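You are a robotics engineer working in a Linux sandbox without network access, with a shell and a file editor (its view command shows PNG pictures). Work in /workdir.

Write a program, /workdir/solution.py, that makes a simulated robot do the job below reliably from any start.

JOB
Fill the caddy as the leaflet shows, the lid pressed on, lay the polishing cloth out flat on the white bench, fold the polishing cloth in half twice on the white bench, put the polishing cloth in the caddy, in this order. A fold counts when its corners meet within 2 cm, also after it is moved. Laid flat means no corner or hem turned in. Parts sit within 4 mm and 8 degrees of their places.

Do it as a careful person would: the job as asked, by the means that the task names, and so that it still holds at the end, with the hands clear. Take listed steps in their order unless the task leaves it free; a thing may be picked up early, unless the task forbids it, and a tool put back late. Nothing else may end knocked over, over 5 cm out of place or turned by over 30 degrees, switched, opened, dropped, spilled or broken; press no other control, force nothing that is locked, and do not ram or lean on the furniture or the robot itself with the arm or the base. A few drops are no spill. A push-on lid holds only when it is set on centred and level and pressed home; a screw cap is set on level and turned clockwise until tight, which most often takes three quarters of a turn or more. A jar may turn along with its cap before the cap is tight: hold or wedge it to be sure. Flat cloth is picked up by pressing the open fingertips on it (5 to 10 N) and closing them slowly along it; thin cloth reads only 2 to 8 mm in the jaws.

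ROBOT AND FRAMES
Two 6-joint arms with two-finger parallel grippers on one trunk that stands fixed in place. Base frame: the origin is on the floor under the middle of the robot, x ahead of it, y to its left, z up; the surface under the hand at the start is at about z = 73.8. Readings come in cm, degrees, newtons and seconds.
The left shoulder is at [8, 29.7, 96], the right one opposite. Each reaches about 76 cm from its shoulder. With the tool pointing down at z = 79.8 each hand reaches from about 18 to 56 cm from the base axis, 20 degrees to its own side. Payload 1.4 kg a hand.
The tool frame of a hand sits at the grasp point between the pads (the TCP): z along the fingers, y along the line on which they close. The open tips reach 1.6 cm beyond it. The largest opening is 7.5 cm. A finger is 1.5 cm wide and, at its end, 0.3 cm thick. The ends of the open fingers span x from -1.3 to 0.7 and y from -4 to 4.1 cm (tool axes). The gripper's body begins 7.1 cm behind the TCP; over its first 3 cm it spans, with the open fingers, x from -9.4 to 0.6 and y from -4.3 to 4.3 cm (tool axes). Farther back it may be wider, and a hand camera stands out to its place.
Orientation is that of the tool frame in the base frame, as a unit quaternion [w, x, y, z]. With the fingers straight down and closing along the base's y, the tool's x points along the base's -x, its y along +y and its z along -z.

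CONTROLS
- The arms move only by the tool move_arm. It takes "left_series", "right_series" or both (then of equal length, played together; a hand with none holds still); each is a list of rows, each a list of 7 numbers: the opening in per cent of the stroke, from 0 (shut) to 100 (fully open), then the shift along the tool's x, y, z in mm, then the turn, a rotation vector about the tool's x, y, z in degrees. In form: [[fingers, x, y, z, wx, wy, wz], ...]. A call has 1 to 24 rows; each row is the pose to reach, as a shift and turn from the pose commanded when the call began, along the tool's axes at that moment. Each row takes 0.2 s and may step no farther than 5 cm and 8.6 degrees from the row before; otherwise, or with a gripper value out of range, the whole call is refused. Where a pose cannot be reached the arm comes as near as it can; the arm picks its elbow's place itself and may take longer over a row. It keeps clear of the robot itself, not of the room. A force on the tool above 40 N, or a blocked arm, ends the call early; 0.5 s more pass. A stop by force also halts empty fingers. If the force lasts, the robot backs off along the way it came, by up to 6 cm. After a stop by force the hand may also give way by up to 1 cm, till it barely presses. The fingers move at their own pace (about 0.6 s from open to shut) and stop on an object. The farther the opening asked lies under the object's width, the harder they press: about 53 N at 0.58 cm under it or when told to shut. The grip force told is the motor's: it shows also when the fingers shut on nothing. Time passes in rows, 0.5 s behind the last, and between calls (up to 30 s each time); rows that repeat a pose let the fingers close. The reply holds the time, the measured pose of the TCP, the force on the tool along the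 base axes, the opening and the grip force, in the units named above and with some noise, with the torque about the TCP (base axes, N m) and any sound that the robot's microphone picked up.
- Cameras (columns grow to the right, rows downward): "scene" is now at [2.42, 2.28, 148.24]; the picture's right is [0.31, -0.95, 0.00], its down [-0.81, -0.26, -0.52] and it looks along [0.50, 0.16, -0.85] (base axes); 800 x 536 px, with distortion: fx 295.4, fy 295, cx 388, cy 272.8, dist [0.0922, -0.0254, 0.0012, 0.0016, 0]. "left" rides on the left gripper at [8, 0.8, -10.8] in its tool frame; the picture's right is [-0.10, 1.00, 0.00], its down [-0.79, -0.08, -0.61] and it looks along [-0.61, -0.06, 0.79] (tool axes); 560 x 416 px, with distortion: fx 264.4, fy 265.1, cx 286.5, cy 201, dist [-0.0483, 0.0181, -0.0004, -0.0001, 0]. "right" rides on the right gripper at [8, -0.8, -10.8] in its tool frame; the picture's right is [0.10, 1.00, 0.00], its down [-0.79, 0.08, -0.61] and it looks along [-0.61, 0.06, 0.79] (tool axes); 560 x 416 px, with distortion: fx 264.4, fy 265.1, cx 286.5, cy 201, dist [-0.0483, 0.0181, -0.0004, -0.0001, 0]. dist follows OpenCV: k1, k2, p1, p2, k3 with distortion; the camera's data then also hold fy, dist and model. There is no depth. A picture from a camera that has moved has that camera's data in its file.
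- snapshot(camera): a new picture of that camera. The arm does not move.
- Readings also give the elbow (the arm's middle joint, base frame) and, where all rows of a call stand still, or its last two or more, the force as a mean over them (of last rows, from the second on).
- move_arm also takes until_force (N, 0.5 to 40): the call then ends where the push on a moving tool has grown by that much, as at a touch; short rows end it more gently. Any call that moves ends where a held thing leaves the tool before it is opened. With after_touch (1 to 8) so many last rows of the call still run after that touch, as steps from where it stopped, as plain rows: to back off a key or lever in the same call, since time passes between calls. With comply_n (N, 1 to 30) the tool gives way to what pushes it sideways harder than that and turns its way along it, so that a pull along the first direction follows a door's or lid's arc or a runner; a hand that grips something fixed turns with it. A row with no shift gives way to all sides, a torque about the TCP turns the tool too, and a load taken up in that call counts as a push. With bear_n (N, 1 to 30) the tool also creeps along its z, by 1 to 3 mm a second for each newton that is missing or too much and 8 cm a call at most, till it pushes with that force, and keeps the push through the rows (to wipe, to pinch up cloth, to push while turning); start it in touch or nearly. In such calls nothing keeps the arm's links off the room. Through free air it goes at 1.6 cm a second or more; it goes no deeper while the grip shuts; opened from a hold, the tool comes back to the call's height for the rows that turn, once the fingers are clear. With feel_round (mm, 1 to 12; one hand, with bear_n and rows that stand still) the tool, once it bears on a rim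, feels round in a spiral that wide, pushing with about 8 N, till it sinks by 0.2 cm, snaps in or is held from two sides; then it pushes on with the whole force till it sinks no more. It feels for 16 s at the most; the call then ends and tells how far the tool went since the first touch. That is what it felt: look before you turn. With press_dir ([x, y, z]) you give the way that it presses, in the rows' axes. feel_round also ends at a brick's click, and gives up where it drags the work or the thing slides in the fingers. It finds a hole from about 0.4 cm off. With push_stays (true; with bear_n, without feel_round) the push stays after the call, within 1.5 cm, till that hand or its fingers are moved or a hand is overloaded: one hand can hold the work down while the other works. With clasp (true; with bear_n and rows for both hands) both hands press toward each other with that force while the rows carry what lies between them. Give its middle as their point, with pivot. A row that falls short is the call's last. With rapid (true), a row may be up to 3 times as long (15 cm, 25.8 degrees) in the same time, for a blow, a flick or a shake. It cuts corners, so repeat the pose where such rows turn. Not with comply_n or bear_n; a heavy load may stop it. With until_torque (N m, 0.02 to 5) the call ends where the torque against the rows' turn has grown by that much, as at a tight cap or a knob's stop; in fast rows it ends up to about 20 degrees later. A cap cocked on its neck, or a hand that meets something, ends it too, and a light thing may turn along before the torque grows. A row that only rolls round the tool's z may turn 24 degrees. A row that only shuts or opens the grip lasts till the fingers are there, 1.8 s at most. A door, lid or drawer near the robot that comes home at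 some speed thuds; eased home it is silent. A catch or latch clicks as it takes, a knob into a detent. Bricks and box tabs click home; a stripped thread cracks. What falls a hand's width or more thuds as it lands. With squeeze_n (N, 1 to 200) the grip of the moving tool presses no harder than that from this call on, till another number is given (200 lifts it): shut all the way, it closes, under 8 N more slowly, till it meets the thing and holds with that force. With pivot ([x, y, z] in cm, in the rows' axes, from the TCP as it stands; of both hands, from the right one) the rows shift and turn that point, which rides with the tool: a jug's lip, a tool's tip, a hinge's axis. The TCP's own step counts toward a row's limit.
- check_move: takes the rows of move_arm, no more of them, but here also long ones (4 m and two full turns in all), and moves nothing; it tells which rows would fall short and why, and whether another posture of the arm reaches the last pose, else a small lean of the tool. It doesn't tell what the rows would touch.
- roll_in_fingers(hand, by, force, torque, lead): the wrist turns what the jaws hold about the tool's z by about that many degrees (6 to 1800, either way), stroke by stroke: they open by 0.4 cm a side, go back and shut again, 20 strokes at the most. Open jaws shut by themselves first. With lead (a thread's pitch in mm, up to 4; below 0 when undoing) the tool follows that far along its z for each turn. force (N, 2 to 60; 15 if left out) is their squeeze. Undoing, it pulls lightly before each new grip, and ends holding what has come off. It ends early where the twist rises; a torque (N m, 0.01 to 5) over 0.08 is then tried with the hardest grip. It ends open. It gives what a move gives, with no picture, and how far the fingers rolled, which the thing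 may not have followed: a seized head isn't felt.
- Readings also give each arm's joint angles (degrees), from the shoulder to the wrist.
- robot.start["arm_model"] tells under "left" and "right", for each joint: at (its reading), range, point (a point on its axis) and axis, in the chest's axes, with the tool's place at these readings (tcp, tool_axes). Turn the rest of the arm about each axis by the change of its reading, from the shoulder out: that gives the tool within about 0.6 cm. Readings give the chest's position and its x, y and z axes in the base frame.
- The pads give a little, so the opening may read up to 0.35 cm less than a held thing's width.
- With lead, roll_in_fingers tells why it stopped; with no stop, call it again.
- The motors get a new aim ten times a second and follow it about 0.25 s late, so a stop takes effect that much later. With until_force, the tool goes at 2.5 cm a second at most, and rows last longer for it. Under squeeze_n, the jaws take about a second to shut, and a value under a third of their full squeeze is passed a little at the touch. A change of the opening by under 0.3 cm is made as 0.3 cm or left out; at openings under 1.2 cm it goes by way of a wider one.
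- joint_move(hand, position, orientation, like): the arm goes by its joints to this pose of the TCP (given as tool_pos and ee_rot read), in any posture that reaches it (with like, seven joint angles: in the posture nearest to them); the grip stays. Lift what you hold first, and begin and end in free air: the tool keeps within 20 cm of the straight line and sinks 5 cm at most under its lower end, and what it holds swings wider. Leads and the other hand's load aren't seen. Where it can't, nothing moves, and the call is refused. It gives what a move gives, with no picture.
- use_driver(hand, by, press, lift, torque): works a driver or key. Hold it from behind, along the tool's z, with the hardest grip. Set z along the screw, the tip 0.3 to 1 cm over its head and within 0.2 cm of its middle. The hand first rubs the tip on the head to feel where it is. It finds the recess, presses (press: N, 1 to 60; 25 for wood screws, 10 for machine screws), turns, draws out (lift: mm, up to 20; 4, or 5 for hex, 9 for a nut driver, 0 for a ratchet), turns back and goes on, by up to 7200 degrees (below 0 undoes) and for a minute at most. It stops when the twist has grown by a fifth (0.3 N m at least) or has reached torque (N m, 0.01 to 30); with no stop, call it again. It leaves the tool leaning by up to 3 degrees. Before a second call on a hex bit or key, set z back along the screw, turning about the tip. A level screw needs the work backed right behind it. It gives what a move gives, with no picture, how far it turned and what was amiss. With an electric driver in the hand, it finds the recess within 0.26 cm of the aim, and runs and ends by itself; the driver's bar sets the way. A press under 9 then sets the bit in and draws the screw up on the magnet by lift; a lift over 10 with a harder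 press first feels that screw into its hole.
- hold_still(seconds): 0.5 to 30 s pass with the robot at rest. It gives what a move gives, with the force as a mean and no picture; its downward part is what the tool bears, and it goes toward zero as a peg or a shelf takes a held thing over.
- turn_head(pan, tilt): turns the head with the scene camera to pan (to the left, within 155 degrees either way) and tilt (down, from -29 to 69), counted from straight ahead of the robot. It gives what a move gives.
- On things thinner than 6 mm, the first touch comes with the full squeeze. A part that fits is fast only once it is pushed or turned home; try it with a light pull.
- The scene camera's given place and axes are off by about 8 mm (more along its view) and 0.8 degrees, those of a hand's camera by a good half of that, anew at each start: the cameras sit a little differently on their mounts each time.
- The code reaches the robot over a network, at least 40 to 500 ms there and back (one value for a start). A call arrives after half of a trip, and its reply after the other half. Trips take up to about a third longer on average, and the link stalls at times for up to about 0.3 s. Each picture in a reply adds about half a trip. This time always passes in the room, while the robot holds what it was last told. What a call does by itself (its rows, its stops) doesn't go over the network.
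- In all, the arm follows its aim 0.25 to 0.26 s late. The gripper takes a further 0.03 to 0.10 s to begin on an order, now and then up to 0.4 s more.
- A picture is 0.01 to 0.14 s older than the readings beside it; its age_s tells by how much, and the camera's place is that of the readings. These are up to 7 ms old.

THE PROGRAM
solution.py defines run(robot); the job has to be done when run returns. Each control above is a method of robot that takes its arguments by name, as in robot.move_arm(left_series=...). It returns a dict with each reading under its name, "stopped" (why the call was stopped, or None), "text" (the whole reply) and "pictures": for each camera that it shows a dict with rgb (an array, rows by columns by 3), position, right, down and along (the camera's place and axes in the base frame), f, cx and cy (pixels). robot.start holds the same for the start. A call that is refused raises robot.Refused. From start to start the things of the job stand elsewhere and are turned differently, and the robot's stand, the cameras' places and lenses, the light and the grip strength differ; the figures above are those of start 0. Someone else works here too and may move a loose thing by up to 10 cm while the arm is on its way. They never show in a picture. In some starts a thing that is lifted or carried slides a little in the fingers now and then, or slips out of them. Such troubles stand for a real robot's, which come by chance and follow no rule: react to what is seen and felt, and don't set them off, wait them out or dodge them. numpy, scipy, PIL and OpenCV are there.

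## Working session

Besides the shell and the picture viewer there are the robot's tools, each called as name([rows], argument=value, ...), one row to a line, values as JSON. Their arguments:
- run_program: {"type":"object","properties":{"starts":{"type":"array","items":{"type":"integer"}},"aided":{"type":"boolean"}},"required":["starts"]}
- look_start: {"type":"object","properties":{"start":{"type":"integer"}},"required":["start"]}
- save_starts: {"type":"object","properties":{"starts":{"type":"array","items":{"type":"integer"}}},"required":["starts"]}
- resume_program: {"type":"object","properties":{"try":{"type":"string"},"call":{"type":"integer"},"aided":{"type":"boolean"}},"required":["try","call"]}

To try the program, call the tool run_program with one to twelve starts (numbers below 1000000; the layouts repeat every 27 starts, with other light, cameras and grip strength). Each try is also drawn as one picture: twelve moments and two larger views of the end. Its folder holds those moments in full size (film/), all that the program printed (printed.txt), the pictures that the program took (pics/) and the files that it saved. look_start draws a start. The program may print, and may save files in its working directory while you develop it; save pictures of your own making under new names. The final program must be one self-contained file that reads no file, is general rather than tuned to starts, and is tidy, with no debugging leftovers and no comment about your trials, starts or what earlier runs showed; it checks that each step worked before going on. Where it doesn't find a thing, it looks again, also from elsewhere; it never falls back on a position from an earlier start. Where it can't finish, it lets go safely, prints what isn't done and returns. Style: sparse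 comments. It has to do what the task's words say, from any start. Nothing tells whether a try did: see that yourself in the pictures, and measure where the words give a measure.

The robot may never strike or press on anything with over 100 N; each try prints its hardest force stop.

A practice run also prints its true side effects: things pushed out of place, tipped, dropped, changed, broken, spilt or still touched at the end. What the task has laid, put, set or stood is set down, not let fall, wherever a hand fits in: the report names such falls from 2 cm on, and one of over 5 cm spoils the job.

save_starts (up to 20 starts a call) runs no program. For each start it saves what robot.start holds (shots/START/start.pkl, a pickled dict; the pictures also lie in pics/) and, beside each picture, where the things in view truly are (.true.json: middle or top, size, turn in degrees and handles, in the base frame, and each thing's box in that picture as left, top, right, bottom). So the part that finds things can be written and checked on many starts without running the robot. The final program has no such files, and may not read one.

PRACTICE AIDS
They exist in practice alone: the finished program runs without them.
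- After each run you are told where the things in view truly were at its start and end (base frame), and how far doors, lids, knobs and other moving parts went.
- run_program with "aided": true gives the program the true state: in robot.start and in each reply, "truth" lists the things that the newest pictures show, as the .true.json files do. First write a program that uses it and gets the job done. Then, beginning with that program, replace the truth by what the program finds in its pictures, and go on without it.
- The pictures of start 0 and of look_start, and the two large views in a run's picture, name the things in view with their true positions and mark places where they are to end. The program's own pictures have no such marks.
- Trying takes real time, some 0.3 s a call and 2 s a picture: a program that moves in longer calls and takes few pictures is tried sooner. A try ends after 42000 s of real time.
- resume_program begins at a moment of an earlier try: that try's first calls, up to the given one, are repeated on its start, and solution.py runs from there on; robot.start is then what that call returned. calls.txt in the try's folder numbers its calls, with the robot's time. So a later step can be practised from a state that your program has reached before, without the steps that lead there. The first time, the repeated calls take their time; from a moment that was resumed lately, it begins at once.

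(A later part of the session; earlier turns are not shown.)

```bash
cd /workdir; cat dev/outline.py; cat dev/cdbg.py; cat dev/c1.py; cat dev/state.py | cut -c1-200; cat dev/mkstate.py; cat dev/build.py
```

```text
# ---------------------------------------------------------------- the cloth's outline

CLOTH_SIDE = 29.7
LEVEL = np.array([1.0, 1.0, 0.0])


def left_of(v):
    return np.cross(UP, v)


class Vertex:
    """A tip of the outline; square tells how much it looks like a free corner of the cloth."""

    def __init__(self, index, point, inward, square):
        self.index, self.point, self.inward, self.square = index, point, inward, square


class Outline:
    """The cloth's rim in one picture, laid onto a level plane; it runs anticlockwise."""

    CELL, STEP = 0.125, 0.25

    def __init__(self, view, plane, half, bare):
        self.plane, self.half = plane, np.array(half, float)
        grid = plane_grid(plane, half, self.CELL)
        px = view.project(grid)
        self.known = view.shows(px) & (apply(inv(view.T), grid)[..., 2] > 1) & (sample(np.float32(bare), px) > 0.5)
        r, g, b = cv2.split(view.smooth / view.white.astype(np.float32))
        rich = (np.minimum(r, g) - b) / (0.5 * (r + g) + 0.04)
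        rough = cloth_mask(view, bare & view.clear)
        full = np.median(rich[rough]) if rough.any() else 1.0
        near = cv2.dilate(np.uint8(rough), np.ones((5, 5), np.uint8))
        self.mask = ndimage.binary_fill_holes((sample(rich * near, px) > 0.42 * full) & self.known)
        self.area = self.mask.sum() * self.CELL ** 2
        self.inside = cv2.distanceTransform(np.uint8(np.pad(self.known, 1)), cv2.DIST_L2, 3)[1:-1, 1:-1] * self.CELL
        rims = cv2.findContours(np.uint8(self.mask), cv2.RETR_EXTERNAL, cv2.CHAIN_APPROX_NONE)[0]
        self.rims = [self.trace(rim) for rim in sorted(rims, key=cv2.contourArea, reverse=True) if len(rim) > 50]
        self.points, self.seen = self.rims[0] if self.rims else (np.zeros((0, 3)), np.zeros(0, bool))

    def trace(self, rim):
        cells = rim[::-1 if cv2.contourArea(rim, True) > 0 else 1, 0, ::-1].astype(float)
        cells = ndimage.gaussian_filter1d(cells, 1.2, axis=0, mode="wrap")
        run = np.r_[0, np.cumsum(norm(np.diff(cells, axis=0)))] * self.CELL
        cells = np.column_stack([np.interp(np.arange(0, run[-1], self.STEP), run, c) for c in cells.T])
        return self.place(cells), sample(self.inside, cells[:, ::-1]) > 0.4

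    def place(self, cells):
        return apply(self.plane, np.c_[cells * self.CELL - self.half, np.zeros(len(cells))])

    def share(self, points):
        """How many of these points show, and how many of those show cloth, as shares."""
        px = ((apply(inv(self.plane), points)[:, :2] + self.half) / self.CELL)[:, ::-1]
        known = sample(self.inside, px) > 0.2
        return known.mean(), (sample(np.float32(self.mask), px) * known).sum() / max(known.sum(), 1)

    def stretch(self, index, first, last):
        return self.points[(index + np.arange(round(first / self.STEP), round(last / self.STEP) + 1)) % len(self.points)]

    def vertices(self):
        P, found = self.points, []
        legs = [unit(np.roll(P, -k * 10, 0) - P) for k in (1, -1)]
        bend = np.degrees(np.arctan2(np.cross(legs[0], legs[1])[:, 2], (legs[0] * legs[1]).sum(1))) % 360
        for i in np.flatnonzero((bend == ndimage.minimum_filter1d(bend, 17, mode="wrap")) & (bend < 145) & self.seen):
            ahead, behind = self.stretch(i, 0.75, 6), self.stretch(i, -6, -0.75)[::-1]
            ways = [unit(leg[-1] - leg[0]) for leg in (ahead, behind)]
            crooked = max(np.abs((leg - leg[0]) @ left_of(way)).max() for leg, way in zip((ahead, behind), ways))
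            angle = np.degrees(np.arccos(ways[0] @ ways[1]))
            flaws = ((angle - 90) / 16) ** 2 + ((bend[i] - 94) / 18) ** 2 + (crooked / 0.4) ** 2
            found.append(Vertex(i, P[i], unit(legs[0][i] + legs[1][i]), 1 / (1 + flaws)))
        return found

    def bulge(self, a, b):
        """How far the rim strays from the straight line between two vertices."""
        count = len(self.points)
        between = self.points[(a.index + np.linspace(0, wrap(b.index - a.index, count), 40).astype(int)) % count]
        return np.abs((between - a.point) @ left_of(unit(b.point - a.point))).max()

    def box(self):
        """The middle, the two axes and the two lengths of the rectangle that fits the rim best."""
        P = self.points
        way = np.roll(P, -8, 0) - np.roll(P, 8, 0)
        yaw = np.degrees(np.angle(np.exp(4j * np.arctan2(way[:, 1], way[:, 0])).sum())) / 4
        axes = rot_z(yaw).T[:2]
        facing = -left_of(unit(way)) @ axes.T
        ends = np.array([[np.median(P[faces >= min(0.7, faces.max())] @ axis) for faces in (-along, along)]
                         for axis, along in zip(axes, facing.T)])
        return ends.mean(1) @ axes + UP * P[0, 2], axes, ends[:, 1] - ends[:, 0]

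    def flaw(self, sides):
        """Over 1 if this isn't the flat cloth, halved once toward each of the sides."""
        middle, axes, size = self.box()
        halved = np.array([any(abs(axis @ side) > 0.7 for side in sides) for axis in axes])
        wrong = np.abs(size - np.where(halved, CLOTH_SIDE / 2, CLOTH_SIDE)).max()
        lack = spatial.distance.cdist(box_corners(middle, axes, size), self.points).min(1).max()
        stray = np.abs((np.abs((self.points - middle) @ axes.T) - size / 2).max(1)).max()
        self.measures = (size, lack, stray)
        return max(wrong / 0.9, lack / 1.4, stray / 1.4) / (1 + 0.5 * len(sides))

    def tip(self, point, inward, within=3.5):
        """The outermost seen point of the rim near this one, or None."""
        best = None
        for P, seen in self.rims:
            depth = (P - point) @ inward
            peak = depth == ndimage.minimum_filter1d(depth, 17, mode="wrap")
            for p in P[peak & ndimage.minimum_filter1d(seen, 3, mode="wrap") & (norm((P - point) * LEVEL) < within)]:
                best = p if best is None or norm(p - point) < norm(best - point) else best
        return best

    def corner(self, point, legs, lengths=(9, 9)):
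        """Finds a square corner again by its two edges. Gives it with their directions, or None."""
        if not self.rims:
            return None
        P = np.vstack([P[seen] for P, seen in self.rims])
        N = np.vstack([left_of(unit(np.roll(P, -3, 0) - np.roll(P, 3, 0)))[seen] for P, seen in self.rims])
        legs = np.array(legs)
        for band in (3.5, 2.0, 1.0, 0.6, 0.5):
            local = (P - point) @ legs.T
            rows, misses = [np.diag([0.05, 0.05, 6.0])], [np.zeros(3)]
            for k in (0, 1):
                on = (np.abs(local[:, 1 - k]) < band) & (N @ legs[1 - k] > 0.9)
                on &= (local[:, k] > 1 - band) & (local[:, k] < lengths[k])
                if on.sum() < 5:
                    return None
                weight = 1 / np.hypot(1, local[on, k] / 4) / np.hypot(1, 3 * local[on, 1 - k] / band)
                turn = local[on, k] * (left_of(legs[k]) @ legs[1 - k])
                rows.append(np.c_[np.tile(legs[1 - k, :2], (on.sum(), 1)), turn] * weight[:, None])
                misses.append(local[on, 1 - k] * weight)
            dx, dy, turn = np.linalg.lstsq(np.vstack(rows), np.concatenate(misses), rcond=None)[0]
            point, legs = point + [dx, dy, 0], legs @ rot_z(np.degrees(turn)).T
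        return point, legs


def box_corners(middle, axes, size):
    return middle + (np.array([[-1, -1], [1, -1], [1, 1], [-1, 1]]) * size / 2) @ axes


def box_side(middle, axes, size, out):
    """The two corners, anticlockwise, of the side that faces this way."""
    depth, width = np.abs([axes @ out, axes @ left_of(out)]) @ size / 2
    return np.array([middle + out * depth + left_of(out) * width * sign for sign in (-1, 1)])


def _DL(rig, p):
    a = apply(inv(rig.bench), p); return np.round(np.stack([a[..., 0] + BENCH_HALF[0], BENCH_HALF[1] - a[..., 1], a[..., 2]], -1), 1)
def _corners(rig):
    c = _D.truth.get('polishing cloth')
    if not c or 'own_corners' not in c: return None
    return np.array(c['own_corners']) + apply(rig.world.place('caddy'), UP * 1.5) - _D.truth['caddy']['centre']
def _meet(P):
    D = spatial.distance.cdist(P, P)
    return 'MEET pairs %s all %.1f' % (min([D[0, 1], D[2, 3]], [D[0, 3], D[1, 2]], key=max) * np.ones(2), D.max())
def dbg_cloth(rig, o, sides):
    v = _D.view; S = 6
    d, l = np.meshgrid(np.arange(47, -3, -1 / S), np.arange(-1, 64, 1 / S), indexing='ij')
    im = sample(v.rgb, v.project(apply(rig.bench, np.stack([d - BENCH_HALF[0], BENCH_HALF[1] - l, 0 * d], -1))))
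    def px(p): a = _DL(rig, v.at_height(v.project(p), rig.world.level)); return np.array([int((a[1] + 1) * S), int((47 - a[0]) * S)])
    for t in o.vertices(): cv2.putText(im, '%.0f' % (100 * t.square), tuple(px(t.point - t.inward * 2) + [-8, 4]), 0, 0.45, (255, 0, 0), 1)
    P = _corners(rig); f = o.flaw(sides)
    for k, p in enumerate(P if P is not None else []):
        cv2.circle(im, tuple(px(p)), 2, (0, 0, 255), -1); cv2.putText(im, str(k), tuple(px(p) + [3, -3]), 0, 0.4, (0, 0, 255), 1)
    dbg('image', rig, 'top', im)
    say('CLOTH', len(sides), 'area %.2f' % (o.area / CLOTH_SIDE ** 2), 'flaw', float(f), *[np.round(m, 1) for m in o.measures], *(('open', _D.truth['polishing cloth']['lies_open'], _meet(P) if sides else '') if P is not None else ()))
    if f < 1.3 or not getattr(_D, 'once', 0): _D.once = 1; dbg('stage', rig, 's%d' % _D.calls); _D.notes.pop()
    _D.notes.append('%s%.0f' % ('aFG'[len(sides)], 100 * o.area / CLOTH_SIDE ** 2))
def dbg_close(rig, v, o): o.view = v
def dbg_corner(rig, o, ends, found):
    im = sample(o.view.rgb, o.view.project(plane_grid(o.plane, o.half, o.CELL)))
    def px(p): return tuple(np.round((apply(inv(o.plane), p)[:2] + o.half) / o.CELL).astype(int)[::-1].tolist())
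    for c, f in zip(ends, found):
        cv2.circle(im, px(c), 2, (255, 0, 0), -1)
        for leg in f[1] if f else []: cv2.line(im, px(f[0]), px(f[0] + 6 * leg), (0, 0, 255), 1)
    say('  corner', *[f and (f[0] - c)[:2] for c, f in zip(ends, found)])
    cv2.imwrite('k%03d.jpg' % _D.calls, im[::-1, ::-1, ::-1])
def dbg_hold(rig, value, cost, hold): say('  hold', float(value), float(cost), *['%s %s %.2f' % (h[0], _DL(rig, t.point)[:2], t.square) for h, t in hold.items()])
def _ways(rig, ways): return ['%s %s>%s roll %.0f>%.0f tilt %d lean %s' % (h[0], _DL(rig, w[0, :3])[:2], _DL(rig, w[-1, :3])[:2], *[s[3] - heading(s[:3] - arm_root(h)) for s in w[[0, -1]]], w[0, 4], rig.reach(h, w[-1])[1]) for h, w in (ways or {}).items()]
def dbg_lay(rig, cost, ways): say('  lay', float(cost), *_ways(rig, ways))
def dbg_foldplan(rig, way, team, cost, ways):
    if ways: say('  foldplan', float(cost), *_ways(rig, ways))
def dbg_stowplan(rig, cost, quarter, ways): say('  stowplan', float(cost), quarter, *_ways(rig, ways))
def dbg_folded(rig, ways, creases):
    for h in ways: v = rig.look(h); cv2.imwrite('p%03d.jpg' % _D.calls, v.rgb[:, :, ::-1])
    P = _corners(rig); A = np.array([creases[-1], left_of(creases[-1]), UP])
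    if P is not None: say('  FOLDED', np.round((P - rig.grounded(np.mean([w[-1] for w in ways.values()], 0))) @ A.T, 1).tolist(), _meet(P))
_cloth = dbg_cloth
def dbg_cloth(rig, o, sides):
    _cloth(rig, o, sides); _D.n = getattr(_D, 'n', 0) + 1
    if _D.n > globals().get('MAXN', 99): raise KeyError('enough')
def dbg_peek(rig, hands):
    for h in hands if globals().get('PEEK') else []:
        v = rig.look(h); cv2.imwrite('p%03d.jpg' % _D.calls, v.rgb[:, :, ::-1]); P = _corners(rig)
        say('  peek', h, _DL(rig, rig.tips(h)), '' if P is None else _DL(rig, P[np.argmin(norm(P - rig.tips(h)))]))


def run(robot):
    rig = restore(Folder, robot)
    rig.pack_cloth()
    rig.park(); rig.look(); say('END', _meet(_corners(rig)))
MAXN = 3; PEEK = 1


import pickle, base64, zlib
_STATES = b'eJyUu3kglV3bNo4yy1xR5pCZyJi912WeZSpz5nkeM4fMM5GIkjkilUTsvYylpDRQSTIWKhRlTL+e+973vp7f9z7e73uuP+5VZ+e19lrHcV7nOta51h27t2BHmOSvxzZfKDpfKIM0IP9fzV5vF9fg/IwDviE+/uESdk5+gS4SPiHewR4OgYEO4fkZdHaB
def restore(cls, robot):
    rig = cls.__new__(cls); Arms.__init__(rig, robot); q = dict(rig.q)
    s = min(pickle.loads(zlib.decompress(base64.b64decode(_STATES))), key=lambda s: sum(norm(s['q'][h] - q[h]) for h in HANDS))
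    w = World.__new__(World); w.__dict__.update(s.pop('world')); rig.__dict__.update(s); rig.world = w; rig.q = w.q = q
    rig.__dict__.setdefault('stance', {}); rig.__dict__.setdefault('released', [])
    if sum(norm(s['q'][h] - q[h]) for h in HANDS) > 0.3:
        for h in HANDS: rig.synced[h] = False; rig.grip[h] = rig.gap(h); rig.sync(h)
    return rig
import sys,pickle,base64,zlib,glob,numpy as np
# mkstate run:start:stage ...  -> dev/state.py
S=[]
for a in sys.argv[1:]:
    n,s,st=a.split(':');d=glob.glob(f'/workdir/runs/{int(n):03d}_start{s}*')[0]
    S.append(pickle.load(open(f'{d}/state_{st}.pkl','rb')))
open('/workdir/dev/state.py','w').write('''

import pickle, base64, zlib
_STATES = %r
def restore(cls, robot):
    rig = cls.__new__(cls); Arms.__init__(rig, robot); q = dict(rig.q)
    s = min(pickle.loads(zlib.decompress(base64.b64decode(_STATES))), key=lambda s: sum(norm(s['q'][h] - q[h]) for h in HANDS))
    w = World.__new__(World); w.__dict__.update(s.pop('world')); rig.__dict__.update(s); rig.world = w; rig.q = w.q = q
    rig.__dict__.setdefault('stance', {}); rig.__dict__.setdefault('released', [])
    if sum(norm(s['q'][h] - q[h]) for h in HANDS) > 0.3:
        for h in HANDS: rig.synced[h] = False; rig.grip[h] = rig.gap(h); rig.sync(h)
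    return rig
''' % base64.b64encode(zlib.compress(pickle.dumps(S))))
import sys,re,os
mods=['kin','view','shapes','body','world','find','rig','parts']+[m for m in ('outline','hands','cloth') if os.path.exists(f'/workdir/dev/{m}.py')]
final=sys.argv[1]=='final'
src=''.join(open(f'/workdir/dev/{m}.py').read() for m in mods+(['job'] if final else sys.argv[1:]+['cdbg','debug']))
if final: src=re.sub(r'(?m)^ *dbg\(.*\n','',src)
compile(src,'solution.py','exec')
open('/workdir/solution.py','w').write(src);print(src.count('\n'),'lines')
```

```bash
cd /workdir; cat dev/body.py; cat dev/rig.py
```

```text
# ---------------------------------------------------------------- the robot's body

STROKE = 7.5
FINGER_OUTLINE = np.array([[0.77, 1.96, -4.86], [0.7, 0.67, -1.58], [0.64, 0.13, 1.55], [0.0, 0, 1.37],
                           [-0.65, 0, 1.26], [-2.12, 0, -0.54], [-4.02, 0, -3.57]])
FINGER_BODY = np.array([[x, y, z] for z, far, thick in (
    (1.4, -0.65, 0.3), (0.6, -1.25, 0.4), (-0.3, -2.0, 0.5), (-1.3, -2.6, 0.7), (-2.4, -3.3, 1.05),
    (-3.6, -4.05, 1.5), (-5.2, -5.1, 2.15), (-7.1, -6.2, 2.3))
    for x in np.linspace(0.72, far, 3 if z > -2 else 5) for y in (0, thick)])
FINGER_SLIDE = np.vstack([rectangle([-4.3, 0.3, z], [5.1, 2.2]) for z in (-6.8, -9.5)])
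PALM = np.array([[x, y, z] for x in np.linspace(-9.4, 0.7, 6) for y in np.linspace(-4.3, 4.3, 5)
                 for z in (-6.9, -10.2) if z > -8 or abs(y) > 4])
SHELF = Box([23.5, 81, 4])
SHELF_AT = np.array([3.5, 0, 85.6])
BALL = unit([[a, b, c] for a in (-1, 0, 1) for b in (-1, 0, 1) for c in (-1, 0, 1) if a or b or c])


def both_fingers(points, gap):
    return [(points + [0, gap / 2, 0]) * [1, s, 1] for s in (1, -1)]


def gripper_parts(gap):
    return both_fingers(FINGER_BODY, gap) + both_fingers(FINGER_SLIDE, gap) + [PALM]


def tip_drop(R, gap=0.0):
    """How far the lowest point of the fingers lies below the TCP."""
    return -(np.vstack(both_fingers(FINGER_OUTLINE[2:], gap)) @ R[2, :3]).min()


def limbs(hand, q):
    """Upper arm, elbow, forearm, wrist, motor, camera stalk and camera as (end, end, radius)."""
    T, (shoulder, elbow, fore, wrist) = chain(hand, q)
    bend = elbow + rot_z(q[0]) @ rot_y(q[1] + q[2] - 90) @ [5, 0, 5.5]
    motor, foot, lens = apply(T, [[-4.4, 0, -11], [-2, 0, -12.5], [8.6, 0.8 * SIDE[hand], -11.6]])
    return [(shoulder, elbow, 4.2), (elbow, bend, 5.4), (bend, fore, 4.6), (fore, wrist, 4.8),
            (wrist, motor, 3.4), (foot, lens, 0.8), (lens, lens, 1.6)]


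def limb_balls(hand, q):
    a, b, radius = (np.array(v) for v in zip(*limbs(hand, q)))
    t = np.linspace(0, 1, 5)[:, None]
    return (a[:, None] + t * (b - a)[:, None]).reshape(-1, 3), np.repeat(radius, len(t))


class Trouble(Exception):
    pass


class Arms:
    """Drives the soft joints. Friction makes each trail its order by a slack, which is learnt on the way."""

    STIFFNESS = np.array([1.3, 1.25, 1.3, 0.37, 0.25, 0.25])

    def __init__(self, robot):
        self.robot = robot
        self.q, self.heard = {}, []
        self.read(robot.start)
        self.order = dict(self.q)
        self.synced = dict.fromkeys(HANDS, False)
        self.way = {hand: np.zeros(6) for hand in HANDS}
        self.lag = {hand: np.c_[np.zeros(6), [0.26, 0.88, 0.56, 0.5, 0.48, 0.38]] for hand in HANDS}
        self.doubt = {hand: np.tile(np.diag([0.1, 0.02]), (6, 1, 1)) for hand in HANDS}
        self.grip = {hand: self.gap(hand) if self.state[hand + "_finger_force"] < 5 else 0.0 for hand in HANDS}

    def read(self, reply):
        if "left_tool_pos" in reply:
            self.state = reply
            for hand in HANDS:
                R = Rotation.from_quat(np.roll(reply[hand + "_ee_rot"], -1)).as_matrix()
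                self.q[hand] = ik(hand, pose(R, reply[hand + "_tool_pos"]), False)
        if reply.get("heard"):
            self.heard.append(str(reply["heard"]))
        return reply

    def gap(self, hand):
        return self.state[hand + "_finger_gap"]

    def sync(self, hand):
        """Makes the commanded pose a known one; for a hand in free air."""
        if not self.synced[hand]:
            q = self.q[hand]
            T = fk(hand, q)
            try:
                reply = self.robot.joint_move(hand=hand, position=T[:3, 3].tolist(),
                                              orientation=np.roll(Rotation.from_matrix(T[:3, :3]).as_quat(), 1).tolist())
            except self.robot.Refused:
                return
            self.read(reply)
            self.order[hand], self.way[hand], self.synced[hand] = q, np.zeros(6), not reply["stopped"]
            self.lag[hand][:, 0] = 0

    def play(self, orders, **options):
        """Plays each hand's (joint orders, opening) rows together. Gives why they ended early, if so."""
        rows = {hand: [(self.order[hand], self.grip[hand])] for hand in orders}
        for k in range(max(map(len, orders.values()))):
            goal = {hand: series[min(k, len(series) - 1)] for hand, series in orders.items()}
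            steps = [untwist(inv(fk(hand, rows[hand][-1][0])) @ fk(hand, goal[hand][0])) for hand in orders]
            count = int(max(max(norm(d[:3]) / 4.5, norm(d[3:]) / 8.0) for d in steps)) + 1
            for hand, (q, grip) in goal.items():
                rows[hand] += [(between, grip) for between in np.linspace(rows[hand][-1][0], q, count + 1)[1:]]
        scale = np.repeat([10, 1], 3)
        for first in range(1, max(map(len, rows.values())), 24):
            series = {}
            for hand in orders:
                back = inv(fk(hand, self.order[hand]))
                part = rows[hand][first:first + 24]
                series[hand + "_series"] = [
                    np.r_[np.clip(100 * grip / STROKE, 0, 100), untwist(back @ fk(hand, q)) * scale].tolist()
                    for q, grip in part]
                self.order[hand], self.grip[hand] = part[-1]
            reply = self.read(self.robot.move_arm(**series, **options))
            why = reply["stopped"] or next((f"short: {v}" for k, v in reply.items() if "out of reach" in k), None)
            if why:
                for hand in orders:
                    self.order[hand], self.way[hand], self.synced[hand] = self.q[hand], np.zeros(6), False
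                return why
        return None

    def follow(self, paths, free=True, **options):
        """Makes the joints themselves follow the rows; learns from where they end up if the hand is free."""
        orders, moved, start = {}, {}, dict(self.q)
        for hand, path in paths.items():
            at, (sag, slack) = self.q[hand], self.lag[hand].T
            orders[hand], moved[hand] = [], np.zeros(6, bool)
            for q, grip in path:
                going = np.abs(q - at) > 0.04
                self.way[hand] = np.where(going, np.sign(q - at), self.way[hand])
                at = np.where(going, q, at)
                moved[hand] |= going
                orders[hand].append((at + sag + self.way[hand] * slack * np.where(moved[hand], 1, 0.7), grip))
        why = self.play(orders, **options)
        for hand, path in paths.items() if free and not why else []:
            miss, P = path[-1][0] - self.q[hand], self.doubt[hand]
            drift = 0.012 + min(0.003 * norm(self.q[hand] - start[hand]), 0.08) if self.synced[hand] else 1.0
            P += np.array([0.3, 1, 1, 1, 0.4, 0.4])[:, None, None] * np.diag([drift, 0.0003])
            H = np.c_[np.ones(6), self.way[hand]] * moved[hand][:, None]
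            spread = (P @ H[..., None])[..., 0]
            gain = spread / ((spread * H).sum(1, keepdims=True) + 0.04)
            self.lag[hand] += gain * miss[:, None]
            P -= gain[..., None] * spread[:, None]
        dbg("follow", self, paths, why)
        return why

    def pushing(self, hand, q, force):
        """The orders with which the tool, held at q, pushes with this force."""
        torque = np.degrees(jacobian(hand, q)[:3].T) @ force / 100
        sag, slack = self.lag[hand].T
        return q + sag + torque / self.STIFFNESS + slack * np.clip(torque / self.STIFFNESS, -1, 1) * 0.6


# ---------------------------------------------------------------- looking and moving

class Rig(Arms):
    """The arms and cameras in the room; poses here are true ones, as far as the pictures tell."""

    def __init__(self, robot):
        super().__init__(robot)
        views = {hand: View(robot.snapshot(camera=hand)["pictures"][hand]) for hand in HANDS}
        self.world = World({hand: inv(fk(hand, self.q[hand])) @ views[hand].told for hand in HANDS})
        self.world.q = self.q
        self.white = {}
        self.heap = np.zeros((0, 3))
        self.fingers_seen = {}
        for hand, view in views.items():
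            view.hand, view.q = hand, self.q[hand]
            self.fingers_seen[hand] = self.gap(hand) > 7 and self.world.observe_fingers(view, self.gap(hand)) > 0.7

    @property
    def bench(self):
        return self.world.place("bench")

    def tool(self, hand):
        return self.world.tool(hand, self.q[hand])

    def solve(self, hand, T, strict=True):
        q = ik(hand, T, strict)
        if q is None:
            return None
        q = q - self.world.joint_error(hand, q)
        if strict and ((q < JOINT_MIN) | (q > JOINT_MAX)).any():
            return None
        return np.clip(q, JOINT_MIN, JOINT_MAX)

    def look(self, hand=None):
        camera = hand or "scene"
        view = View(self.robot.snapshot(camera=camera)["pictures"][camera])
        view.hand = hand
        if hand:
            view.q = self.q[hand]
            self.world.arm_moved(hand, view.q)
            if not self.fingers_seen[hand] and self.gap(hand) > 4 and not self.world.riders(hand):
                self.fingers_seen[hand] = self.world.observe_fingers(view, self.gap(hand)) > 0.7
        view.T = self.world.camera(view)
        back = inv(view.T)
        hidden = view.hull(apply(back, SHELF.corners + SHELF_AT), 3) & (hand is None)
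        for other in HANDS:
            for points in gripper_parts(self.gap(other)):
                hidden |= view.hull(apply(back @ self.tool(other), points), 4)
            q = self.q[other] + self.world.joint_error(other, self.q[other])
            for a, b, radius in limbs(other, q) if other != hand else []:
                hidden |= view.hull(apply(back, np.vstack([a + BALL * (radius + 0.7), b + BALL * (radius + 0.7)])), 3)
        view.clear = ~hidden
        if "bench" in self.world.slot:
            self.balance(view)
        dbg("look", self, view)
        return view

    def balance(self, view):
        white, weight = bench_white(view, self.bench, ~self.cover(view, "bench"))
        total, sum_ = self.white.get(view.hand, (1e-3, 1e-3 * np.percentile(view.smooth, 70, axis=(0, 1))))
        self.white[view.hand] = total, sum_ = total + weight, sum_ + weight * white
        view.white = sum_ / total

    def cover(self, view, name):
        """The pixels in which other things stand before this one."""
        def far(thing):
            return norm(self.world.place(thing)[:2, 3] - view.T[:2, 3])

        mask = np.zeros_like(view.clear)
        for other, on in self.world.on.items():
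            if other in (name, "leaflet", self.world.on.get(name)) or self.world.on.get(name) in HANDS:
                continue
            if name in ("bench", "caddy") or on in HANDS or far(other) < far(name) - 1:
                mask |= view.hull(apply(inv(view.T) @ self.world.place(other), SHAPES[other].corners), 2)
        return mask

    def observe(self, view, name, need=0.5, commit=True):
        clear = view.clear
        edge_maps(view)
        view.clear = clear & ~self.cover(view, name)
        support = self.world.observe(view, name, need, commit)
        dbg("observe", self, view, name, support)
        view.clear = clear
        return support

    def in_sight(self, view, name):
        px = view.project(apply(self.world.place(name), np.vstack([P for _, P, _ in SHAPES[name].skin()])))
        return (view.shows(px) * (sample(np.float32(self.cover(view, name)), px) < 0.5)).mean()

    def distance(self, points, skip=(), low=0.0):
        """From points to the walls and to whatever stands on the bench."""
        local = apply(inv(self.bench), points)
        room = np.minimum(BENCH_HALF[0] - local[..., 0], BENCH_HALF[1] - local[..., 1]) - 1.5
        beside = local[..., 1] + BENCH_HALF[1]
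        room = np.minimum(room, np.maximum(beside + 1, local[..., 2] - 4))
        room = np.minimum(room, np.maximum(beside + 12, local[..., 2] - 19))
        for name in self.world.on:
            if name in skip or self.world.on[name] in HANDS:
                continue
            local = apply(inv(self.world.place(name)), points)
            if name == "leaflet":
                top = LEAFLET_FACE[2]
                before = local @ unit([-top[2], 0, top[0]])
                room = np.minimum(room, np.max([before, np.abs(local[..., 1]) - top[1], local[..., 2] - top[2]], 0) - 1)
            else:
                if name == "caddy":
                    in_tray = TRAY_HALF - np.abs(local - TRAY_MIDDLE)[..., :2].max(-1)
                    local[..., 2] += low + np.clip(in_tray, 0, CADDY_TOP - CADDY_FLOOR)
                near = (local[..., 2] ** 2 < 400) & (norm(local[..., :2]) < SHAPES[name].radius + 8)
                room[near] = np.minimum(room[near], SHAPES[name].distance(local[near]))
        if len(self.heap) and "cloth" not in skip:
            room = np.minimum(room, spatial.cKDTree(self.heap).query(points, distance_upper_bound=11)[0] - 2.5)
        return np.minimum(room, 8)

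    def room(self, hand, qs, gap, load=None, skip=(), partner=None):
        """The least free space round the arm and its load, for each set of joint readings."""
        qs = [q + self.world.joint_error(hand, q) for q in qs]
        local = np.vstack(gripper_parts(gap))
        grounded = local[:, 2] > -2
        if load is not None:
            local, grounded = np.vstack([local, load]), np.r_[grounded, np.ones(len(load), bool)]
        balls = [limb_balls(hand, q) for q in qs]
        points = np.array([np.vstack([b, apply(fk(hand, q), local)]) for q, (b, _) in zip(qs, balls)])
        radii = np.r_[balls[0][1], np.zeros(len(local))]
        low = 1.3 * np.r_[0 * balls[0][1], grounded]
        room = (np.minimum(self.distance(points, skip, low), points[..., 2] - self.world.level + low) - radii).min(1)
        outer, size = points[:, 15:], radii[15:]
        own = np.minimum(SHELF.distance(outer - SHELF_AT), norm(outer - arm_root(hand) + UP * 2) - 6) - size - 1.5
        room = np.minimum(room, own.min(1))
        room = np.minimum(room, (norm(points[..., :2] - [-2, 0]) - radii).min(1) - 6)
        other = OTHER[hand]
        if other not in skip:
            for k, q in enumerate([self.q[other]] * len(qs) if partner is None else partner):
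                centres, sizes = limb_balls(other, q)
                jaws = apply(fk(other, q), np.vstack(gripper_parts(self.gap(other)))[::3])
                between = spatial.distance.cdist(points[k], np.vstack([centres, jaws])) - np.r_[sizes, np.ones(len(jaws))]
                room[k] = min(room[k], (between.min(1) - radii).min() - 3.5)
        return room

    def load(self, hand):
        for name in self.world.riders(hand):
            return apply(inv(self.tool(hand)) @ self.world.place(name), SHAPES[name].corners)
        return None

    def line(self, hand, goal, step=2.0, start=None, ease=True):
        """Joint readings along a straight way."""
        start = self.tool(hand) if start is None else start
        d = untwist(inv(start) @ goal)
        length = max(norm(d[:3]) / step, norm(d[3:]) / (2.2 * step), 0.01)
        t = np.linspace(0, 1, int(np.ceil(length)) + 1)[1:]
        if ease:
            t = np.r_[t[:-1], 1 - 0.25 * t[0], 1]
        return [self.solve(hand, blend(start, goal, k), False) for k in t]

    def go(self, hand, qs, grip=None, **options):
        grip = self.grip[hand] if grip is None else grip
        return self.follow({hand: [(q, grip) for q in qs]}, **options)

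    def glide(self, hand, goal, step=1.5, grip=None, **options):
        return self.go(hand, self.line(hand, goal, step), grip, **options)

    def jaws(self, hand, grip, rows=2, **options):
        return self.play({hand: [(self.order[hand], grip)] * rows}, **options)

    def route(self, hand, goal, gap, load=None, skip=()):
        """A way by the joints to the goal, as low as it can be with room to spare."""
        ends = [self.q[hand], goal]
        poses = [self.world.tool(hand, q) for q in ends]
        tight = self.room(hand, ends, gap, load, skip)
        best = (-np.inf, None)
        for height, draw_in in ((0, 0), (8, 0), (12, 0), (16, 0), (20, 0), (25, 0), (25, 0.3), (34, 0.3)):
            sides = []
            for q, T in zip(ends, poses):
                up = shifted(T, UP * max(0, self.world.level + height - T[2, 3]))
                sides.append([q] + self.line(hand, up, 1.5, T, False))
            a, b = sides[0][-1], sides[1][-1]
            t = np.linspace(0, 1, int(np.abs(b - a).max() / 2) + 2)[1:-1, None]
            middle = a + t * (b - a) + np.sin(np.pi * t) * draw_in * np.array([0, -110, 60, 0, 0, 0])
            way = np.clip(np.vstack([sides[0], middle, sides[1][::-1]]), JOINT_MIN, JOINT_MAX)
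            tips = np.array([fk(hand, q)[:3, 3] for q in way])
            allowed = np.min([tight[k] + 0.15 * norm(tips - tips[-k]) - 0.3 for k in (0, 1)], 0)
            spare = (self.room(hand, way, gap, load, skip) - np.minimum(allowed, 1.8)).min()
            if spare > best[0]:
                best = (spare, way)
            if spare > 0:
                break
        dbg("route", self, hand, height, best[0], tight)
        if best[0] < -1.6:
            raise Trouble(f"the {hand} arm has no free way")
        return thinned(hand, best[1])

    def travel(self, hand, goal, grip=None, load=None, skip=()):
        """Takes a hand to a pose, or to joint readings, round whatever is in its way."""
        goal = goal if goal.ndim == 1 else self.solve(hand, goal, False)
        load = self.load(hand) if load is None else load
        for _ in range(4):
            why = self.go(hand, self.route(hand, goal, max(self.gap(hand), grip or 0), load, skip), grip)
            if not why and not self.synced[hand] and self.room(hand, [self.q[hand]], self.gap(hand), load)[0] > 1.5:
                self.sync(hand)
            if not why or not why.startswith("short"):
                return why
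            # Held off by the robot's own body: lifting the wrist frees the camera.
            self.go(hand, [np.clip(self.q[hand] - [0, 0, 0, 24, 0, 0], JOINT_MIN - 2, JOINT_MAX)])
        return why

    def hides(self, hand, q, watch):
        """The share of the watched points that the arm hides from the head."""
        eye = np.array([2.0, 0.0, 148.0])
        centres, radii = limb_balls(hand, q)
        centres = np.vstack([centres, apply(fk(hand, q), [[-3, 0, -6], [0, 0, -1]])]) - eye
        aside = norm(np.cross(unit(watch - eye)[:, None], centres)) - np.r_[radii, 7, 5]
        return (aside.min(1) < 2.5).mean()

    def park(self, hands=HANDS, watch=None):
        """Draws arms back to where they hide least of the bench, or of the watched points."""
        if watch is None:
            watch = plane_grid(self.bench @ pose(p=[-13, 0, 0]), (20, 45), 5).reshape(-1, 3)
        for hand in hands:
            qs = [np.array([heading(self.bench[:3, 0]) + SIDE[hand] * turn, *bend, 0, 0])
                  for turn in (-25, -10, 5, 25, 50) for bend in ((-48, 100, 80), (-45, 130, 50), (15, 85, 55))]
            qs = [q for q in qs if abs(q[0]) < JOINT_MAX[0]]
            room = self.room(hand, qs, STROKE, skip=[OTHER[hand]])
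            cost = [20 * self.hides(hand, q, watch) + max(0, 5 - free) + 0.004 * np.abs(q - self.q[hand]).max()
                    + 0.5 * (q[1] > 0) for q, free in zip(qs, room)]
            goal = qs[np.argmin(cost)]
            if np.abs(goal - self.q[hand]).max() > 5:
                self.travel(hand, goal)


def thinned(hand, way):
    """As few of the joint readings as make rows of a good length, with a soft end."""
    kept, last = [], fk(hand, way[0])
    for q, following in zip(way[1:], way[2:]):
        d = untwist(inv(last) @ fk(hand, following))
        if norm(d[:3]) > 3.8 or norm(d[3:]) > 7.5:
            kept.append(q)
            last = fk(hand, q)
    before = kept[-1] if kept else way[0]
    return kept + [0.25 * before + 0.75 * way[-1], way[-1]]
```

```bash
cd /workdir; sed -n '/# Folding/,$p' dev/cloth_flip.txt; head -20 dev/cloth_flip.txt; cat dev/view.py; cat dev/debug.py; cat dev/sh.py; cat dev/lg
```

```text
    # Folding

    def fold_ways(self, style, way, holds):
        """Each hand's arc from its corner to the one that it is to meet."""
        ways = {}
        for hand, (corner, mate, along) in holds.items():
            start = self.grounded(corner) + along * style.aside + way * style.inside
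            end = self.grounded(mate) + along * style.aside - way * style.short + UP * style.low
            lifted = start + way * 1.5 + UP * 2
            arc = [lifted + (end - lifted) * (1 - np.cos(t)) / 2 + UP * style.rise * np.sin(t) for t in np.linspace(0, np.pi, 8)[1:]]
            ways[hand] = [np.r_[point, heading(along)] for point in [start] + arc]
        return ways

    def plan_fold(self, outline, sides):
        middle, axes, size = outline.box()
        best = (np.inf,)
        for k, sign in itertools.product((0, 1), (1, -1)):
            way = axes[k] * sign
            if sides and abs(way @ sides[0]) > 0.7:
                continue
            for side in (axes[1 - k], -axes[1 - k]):
                if not sides:
                    teams = [{"left": side, "right": -side}]
                else:
                    teams = [{hand: side} for hand in HANDS if side @ sides[0] > 0]
                for team in teams:
                    holds = {hand: (*(middle + out * size[1 - k] / 2 + way * size[k] * t for t in (-0.5, 0.5)), -out)
                             for hand, out in team.items()}
                    cost, ways = self.choose(self.fold_ways(FOLDS[len(sides)], way, holds), 24, flip=1.0 * (not sides))
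                    cost += (max(0, norm((middle + way * size[k] / 2 - arm_root("right")) * LEVEL) - 50) / 8) ** 2 * bool(sides)
                    dbg("foldplan", self, way, list(team), cost, ways)
                    if cost < best[0]:
                        best = (cost, way, holds, ways)
        if np.isinf(best[0]):
            raise OutOfReach("the cloth lies badly for folding")
        return best[1:]

    def by_corner(self, outline, stance, corner, legs):
        """The stance, gone along with a corner to where the outline shows that."""
        found = outline.corner(corner, legs)
        dbg("corner", self, outline, corner, found)
        if found is None:
            return None
        turn = wrap(heading(found[1][0]) - heading(legs[0]))
        return moved(stance, (found[0] + rot_z(turn) @ (stance[:3] - corner) - stance[:3]) * LEVEL)

    def fold(self, outline, sides):
        """Folds the cloth in half. Gives the side on which the hems meet."""
        style = FOLDS[len(sides)]
        way, holds, ways = self.plan_fold(outline, sides)
        for hand, (corner, _, along) in holds.items():
            self.take(hand, ways[hand][0], lambda seen: self.by_corner(seen, ways[hand][0], corner, (along, way)),
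                      way, style.opening, style.force)
        self.carry({hand: ways[hand][1:6] for hand in holds}, 1.5, free=True)
        for hand, (_, mate, along) in holds.items():
            end = self.by_corner(self.close_look(hand, mate), ways[hand][-1], mate, (along, -way))
            if end is not None:
                ways[hand] += end - ways[hand][-1]
        self.carry({hand: ways[hand][6:] for hand in holds}, 1.0, free=True)
        self.carry({hand: ways[hand][-1:] for hand in holds}, free=True)
        dbg("down", self, holds, way)
        self.let_go({hand: moved(self.stance[hand], way * style.smooth - UP * 0.2) for hand in holds})
        dbg("folded", self, holds, way, sides)
        return way

    def stow(self, outline, sides):
        """Carries the folded cloth by its open edge and draws it out flat in the tray."""
        middle, axes, size = outline.box()
        k = np.argmax(np.abs(axes @ sides[1]))
        side, out = axes[1 - k] * np.sign(axes[1 - k] @ sides[0]), axes[k] * np.sign(axes[k] @ sides[1])
        corner = self.grounded(middle + (side * size[1 - k] + out * size[k]) / 2)
        start = corner - side * 6.0 - out * 3.8

        def path(quarter):
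            caddy = self.world.place("caddy")
            way = caddy[:3, :3] @ toward(90 * quarter)
            turn = wrap(heading(way) - heading(out))
            end = apply(caddy, TRAY_MIDDLE) + rot_z(turn) @ (start - self.grounded(middle))
            return ([np.r_[point, heading(side)] for point in (start, start - out * 5 + UP * 15, start - out * 5 + UP * 25)]
                    + [np.r_[end - way * back + UP * z, heading(side) + turn] for back, z in ((11, 25), (9.5, 10), (2.5, 5), (0, 1))])

        cost, ways, quarter = min(((*self.choose({hand: path(quarter)}, 40), quarter)
                                   for hand in HANDS for quarter in range(4)), key=lambda plan: plan[0])
        dbg("stowplan", self, cost, quarter, ways)
        if ways is None:
            raise OutOfReach("the folded cloth can't be brought to the caddy")
        (hand, way), = ways.items()
        self.take(hand, way[0], lambda seen: self.by_corner(seen, way[0], corner, (-side, -out)), -out, 5.0, 10)
        self.carry({hand: way[1:4]}, free=True)
        view = self.look(hand)
        if not self.see_seat(view, None) and not self.track(view, "caddy"):
            self.track(self.look(), "caddy")
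        way[:, :3] = np.array(path(quarter))[:, :3]
        self.carry({hand: way[3:]}, 1.2)
        self.let_go({hand: way[-1]}, 5.0)

    def put_down(self):
        """After a mishap: lowers what the hands hold of the cloth onto the bench."""
        hands = [hand for hand in HANDS if self.has_cloth(hand)]
        if hands:
            self.carry({hand: [np.r_[self.grounded(self.stance[hand]) + UP * 1.5, self.stance[hand][3:]]] for hand in hands})
            self.let_go({hand: self.stance[hand] for hand in hands})

    def pack_cloth(self):
        """Takes the cloth on, step by step, from whatever state it is seen in."""
        sides, lays, astray, dice = [], 0, False, np.random.default_rng(0)
        for _ in range(40):
            outline = self.see_cloth()
            dbg("cloth", self, outline, sides)
            while sides and outline.flaw(sides) > 1:
                sides.pop()
            try:
                if astray or (not sides and outline.flaw(sides) > 1 + 0.03 * lays):
                    self.site = self.find_site()
                    sides, lays, astray = [], lays + 1, False
                    self.spread(outline, lambda: dice.normal(0, 0.03 * min(lays, 10)))
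                elif len(sides) < 2:
                    sides.append(self.fold(outline, sides))
                else:
                    return self.stow(outline, sides)
            except Slip as slip:
                dbg("slip", self, slip)
                astray = isinstance(slip, OutOfReach)
                self.put_down()
        raise Trouble("the cloth isn't folded")


class OutOfReach(Slip):
    pass


# ---------------------------------------------------------------- laying out and folding

HANG = 37.0
FOLDS = (SimpleNamespace(aside=1.0, inside=0.2, opening=4.0, force=5, rise=9.0, short=2.5, low=1.0, smooth=5.0),
         SimpleNamespace(aside=6.0, inside=2.4, opening=3.6, force=8, rise=7.0, short=4.2, low=1.3, smooth=7.0))


class Folder(Pincher):
    def __init__(self, robot):
        super().__init__(robot)
        self.stance, self.released = {}, []

    # Seeing

    def see_cloth(self):
        """The cloth's outline on the bench, from the head."""
        zone = self.bench @ pose(p=[-12, 0, 0.1])
        self.park(watch=plane_grid(zone @ pose(p=[0, 16, 0]), (22, 30), 4).reshape(-1, 3))


# ---------------------------------------------------------------- pictures

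class View:
    """A picture with its camera; T takes camera axes to the frame in use."""

    def __init__(self, picture):
        self.rgb = np.asarray(picture["rgb"])
        self.height, self.width = self.rgb.shape[:2]
        self.focal = np.array([picture["f"], picture.get("fy", picture["f"])])
        self.centre = np.array([picture["cx"], picture["cy"]])
        self.dist = np.asarray(picture.get("dist", np.zeros(5)), float)
        u, _, vt = np.linalg.svd(np.column_stack([picture[k] for k in ("right", "down", "along")]))
        self.told = pose(u @ vt, picture["position"])
        self.T = self.told.copy()
        self.clear = np.ones((self.height, self.width), bool)
        self.smooth = cv2.GaussianBlur(self.rgb.astype(np.float32), (0, 0), 0.6)

    def pixels(self, local):
        xy = local[..., :2] / np.maximum(local[..., 2:], 0.05)
        x, y = xy[..., 0], xy[..., 1]
        k1, k2, p1, p2, k3 = self.dist
        r2 = np.minimum(x * x + y * y, 2.6)
        bent = xy * (1 + r2 * (k1 + r2 * (k2 + r2 * k3)))[..., None]
        x, y = np.clip(x, -2, 2), np.clip(y, -2, 2)
        bent += np.stack([2 * p1 * x * y + p2 * (r2 + 2 * x * x), p1 * (r2 + 2 * y * y) + 2 * p2 * x * y], -1)
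        return bent * self.focal + self.centre

    def project(self, points):
        return self.pixels(apply(inv(self.T), points))

    def rays(self, px):
        K = np.array([[self.focal[0], 0, self.centre[0]], [0, self.focal[1], self.centre[1]], [0, 0, 1]])
        px = np.asarray(px, float)
        xy = cv2.undistortPoints(px.reshape(-1, 1, 2), K, self.dist).reshape(px.shape)
        return np.concatenate([xy, np.ones_like(xy[..., :1])], -1) @ self.T[:3, :3].T

    def at_height(self, px, z):
        d = self.rays(px)
        return self.T[:3, 3] + d * ((z - self.T[2, 3]) / np.minimum(d[..., 2:], -1e-3))

    def shows(self, px):
        c = np.round(px).astype(int)
        inside = (c[..., 0] > 2) & (c[..., 0] < self.width - 3) & (c[..., 1] > 2) & (c[..., 1] < self.height - 3)
        return inside & self.clear[np.clip(c[..., 1], 0, self.height - 1), np.clip(c[..., 0], 0, self.width - 1)]

    def hull(self, local, margin=0):
        """Mask of the convex body whose points are given in camera axes."""
        mask = np.zeros((self.height, self.width), np.uint8)
        local = local[local[:, 2] > 0.5]
        if len(local) > 2:
            rim = cv2.convexHull(np.round(np.clip(self.pixels(local), -9000, 9000)).astype(np.int32))
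            cv2.fillConvexPoly(mask, rim, 1)
            if margin:
                cv2.polylines(mask, [rim], True, int(margin > 0), 2 * abs(int(margin)))
        return mask > 0


def sample(image, px):
    px = np.asarray(px, np.float32)
    flat = px.reshape(len(px), -1, 2)
    out = cv2.remap(image, flat, None, cv2.INTER_LINEAR, borderMode=cv2.BORDER_REPLICATE)
    return out.reshape(px.shape[:-1] + image.shape[2:])


import time as _time, pickle as _pickle, os as _os, traceback as _tb
np.set_printoptions(precision=2, suppress=True, linewidth=200)
_N = {'tin':'beeswax tin','lid':'tin lid','brush':'round wax brush','flask':'small oil flask','cork':'cork block','stand':'brush stand','caddy':'caddy','cloth':'polishing cloth'}
class _D:
    log = None; calls = 0; truth = {}; clock = 0; replies = []; last = {}; notes = []
class Spy:
    def __init__(self, robot):
        self.r = robot; self.start = robot.start; self.Refused = robot.Refused; self.note(robot.start, 'start', {})
    def note(self, r, name, k):
        t = r.get('truth')
        for x in ((t['things'] if isinstance(t, dict) else t) if t else []):
            _D.truth[x['name'] + ('_top' if 'top' in x else '')] = x
        _D.clock = r.get('clock', _D.clock); _D.last = r
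        slim = {a: b for a, b in r.items() if a not in ('pictures', 'text')}
        slim['pictures'] = {c: {a: b for a, b in p.items() if a != 'rgb'} for c, p in r.get('pictures', {}).items()}
        _D.replies.append((name, k, slim))
        odd = {a: b for a, b in slim.items() if b and not a.startswith(('left_', 'right_', 'chest', 'head', 'clock', 'truth', 'pictures', 'arm_model')) and 'joints allow' not in a and 'stops so far' not in a}
        if odd and _D.calls > getattr(_D, 'quiet', 0): _D.quiet = _D.calls + 6 * ('stopped' not in odd); say('  !', str(odd).replace(' hand out of reach, approached as far as the arm can', '')[:110])
    def __getattr__(self, name):
        def f(**k):
            r = getattr(self.r, name)(**k); _D.calls += 1; self.note(r, name, k); return r
        return f
def say(*a):
    if _D.log is None: _D.log = open('log.txt', 'w')
    print('%d %.0fs' % (_D.calls, _D.clock), *[('%.2f' % x if isinstance(x, float) else x) for x in a], file=_D.log, flush=True)
def _err(rig, name):
    t = _D.truth.get(_N.get(name))
    if t is None or name not in rig.world.on: return ''
    return 'err %s' % (apply(rig.world.place(name), UP * SHAPES[name].height / 2) - t['centre'])
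def dbg(kind, rig, *a):
    if kind == 'follow':
        paths, why = a
        say('    follow', *['%s n%d %s' % (h[0], len(p), rig.q[h] - p[-1][0]) for h, p in paths.items()], why or '')
    elif kind == 'look':
        a[0].n = _D.calls; _D.view = a[0]
        _D.replies[-1][2]['view'] = dict(T=a[0].T, white=getattr(a[0], 'white', None), q=dict(rig.q), bench=rig.bench if 'bench' in rig.world.slot else None, tools={h: rig.tool(h) for h in HANDS}, gaps={h: rig.gap(h) for h in HANDS}, clear=np.packbits(a[0].clear), things={n: rig.world.place(n) for n in rig.world.on})
    elif kind == 'observe':
        view, name, support = a
        say('   obs', view.hand, name, float(support), _err(rig, name))
        if support < 0.62:
            im = view.rgb.copy(); im[~view.clear] //= 2
            for p in np.round(edge_pixels(view, SHAPES[name], inv(view.T) @ rig.world.place(name))[1]).astype(int): im[p[1]:p[1] + 2, p[0]:p[0] + 2] = (255, 0, 255)
            cv2.imwrite('o%03d_%s.jpg' % (view.n, name), im[:, :, ::-1])
    elif kind == 'track': say('  track', a[0].hand, a[1], float(a[2]), a[3] is not None and a[3][:3, 3], a[3] is not None and a[3][2, 2] < .9 and 'LYING')
    elif kind == 'route': say('   route', a[0], a[1], float(a[2]), a[3])
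    elif kind == 'plan':
        b = a[1]; say('PLAN', a[0], float(b[0]), *((b[1], b[2].tilt, b[2].azimuth, b[3], b[4] is not None and b[4][:3, 3]) if len(b) > 2 else a[2:]))
    elif kind == 'at': say('  at', a[1], (rig.tool(a[0]) - a[2])[:3, 3], rig.state[a[0] + '_wrist_force'])
    elif kind == 'align': say('  align', *a)
    elif kind == 'say': say('  ', a[1], rig.tool(a[0])[:3, 3], rig.gap(a[0]), rig.state[a[0] + '_wrist_force'])
    elif kind == 'slip': say('SLIP', a[0]); _D.notes.append('%d:%s' % (_D.calls, a[0]))
    elif kind == 'stage':
        say('STAGE', *a); _D.notes.append('%s@%d' % (a[0], _D.calls))
        _pickle.dump({k: v.__dict__ if k == 'world' else v for k, v in rig.__dict__.items() if k not in ('robot', 'state')}, open('state_%s.pkl' % a[0], 'wb'))
    elif kind == 'image': cv2.imwrite('c%03d_%s.jpg' % (_D.calls, a[0]), a[1][:, :, ::-1])
    elif 'dbg_' + kind in globals(): globals()['dbg_' + kind](rig, *a)
    else: say(kind, *a)
_run = run
def run(robot):
    t = _time.time()
    try:
        _run(Spy(robot))
    except Exception:
        say(_tb.format_exc()); print(_tb.format_exc().splitlines()[-1])
    print(' '.join(_D.notes)[-400:], 'real %.0fs' % (_time.time() - t))
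    _pickle.dump(_D.replies, open('replies.pkl', 'wb'))
from lib import *
# sh.py cols scale run:start:call,call ...
ims=[]
for a in sys.argv[3:]:
    n,s,c=a.split(':');d=run_dir(n,s)
    for k in c.split(','):
        if '-' in k:
            lo,hi=map(int,k.split('-'));ks=[x for x in looks(d) if lo<=x<=hi]
        elif k.isdigit(): ks=[int(k)]
        else:
            ims+=[label(cv2.imread(f)[:,:,::-1],os.path.basename(f)[:-4]) for f in sorted(glob.glob(f'{d}/{k}*.jpg'))];continue
        for x in ks:
            im=get_view(d,x).rgb
            if im.shape[1]==800: im=im[20:436,120:680]
            ims.append(label(im,f'{s}:{x}'))
montage(ims,int(sys.argv[1]),scale=float(sys.argv[2]))
#!/bin/bash
# lg run start from to [exclude]
d=$(ls -d /workdir/runs/$(printf %03d $1)_start$2* | head -1)
awk -v a=$3 -v b=$4 '$1+0>=a&&$1+0<=b' $d/log.txt | grep -v "${5:-zzzz}" | cut -c1-${6:-130} | tr -s ' '
```

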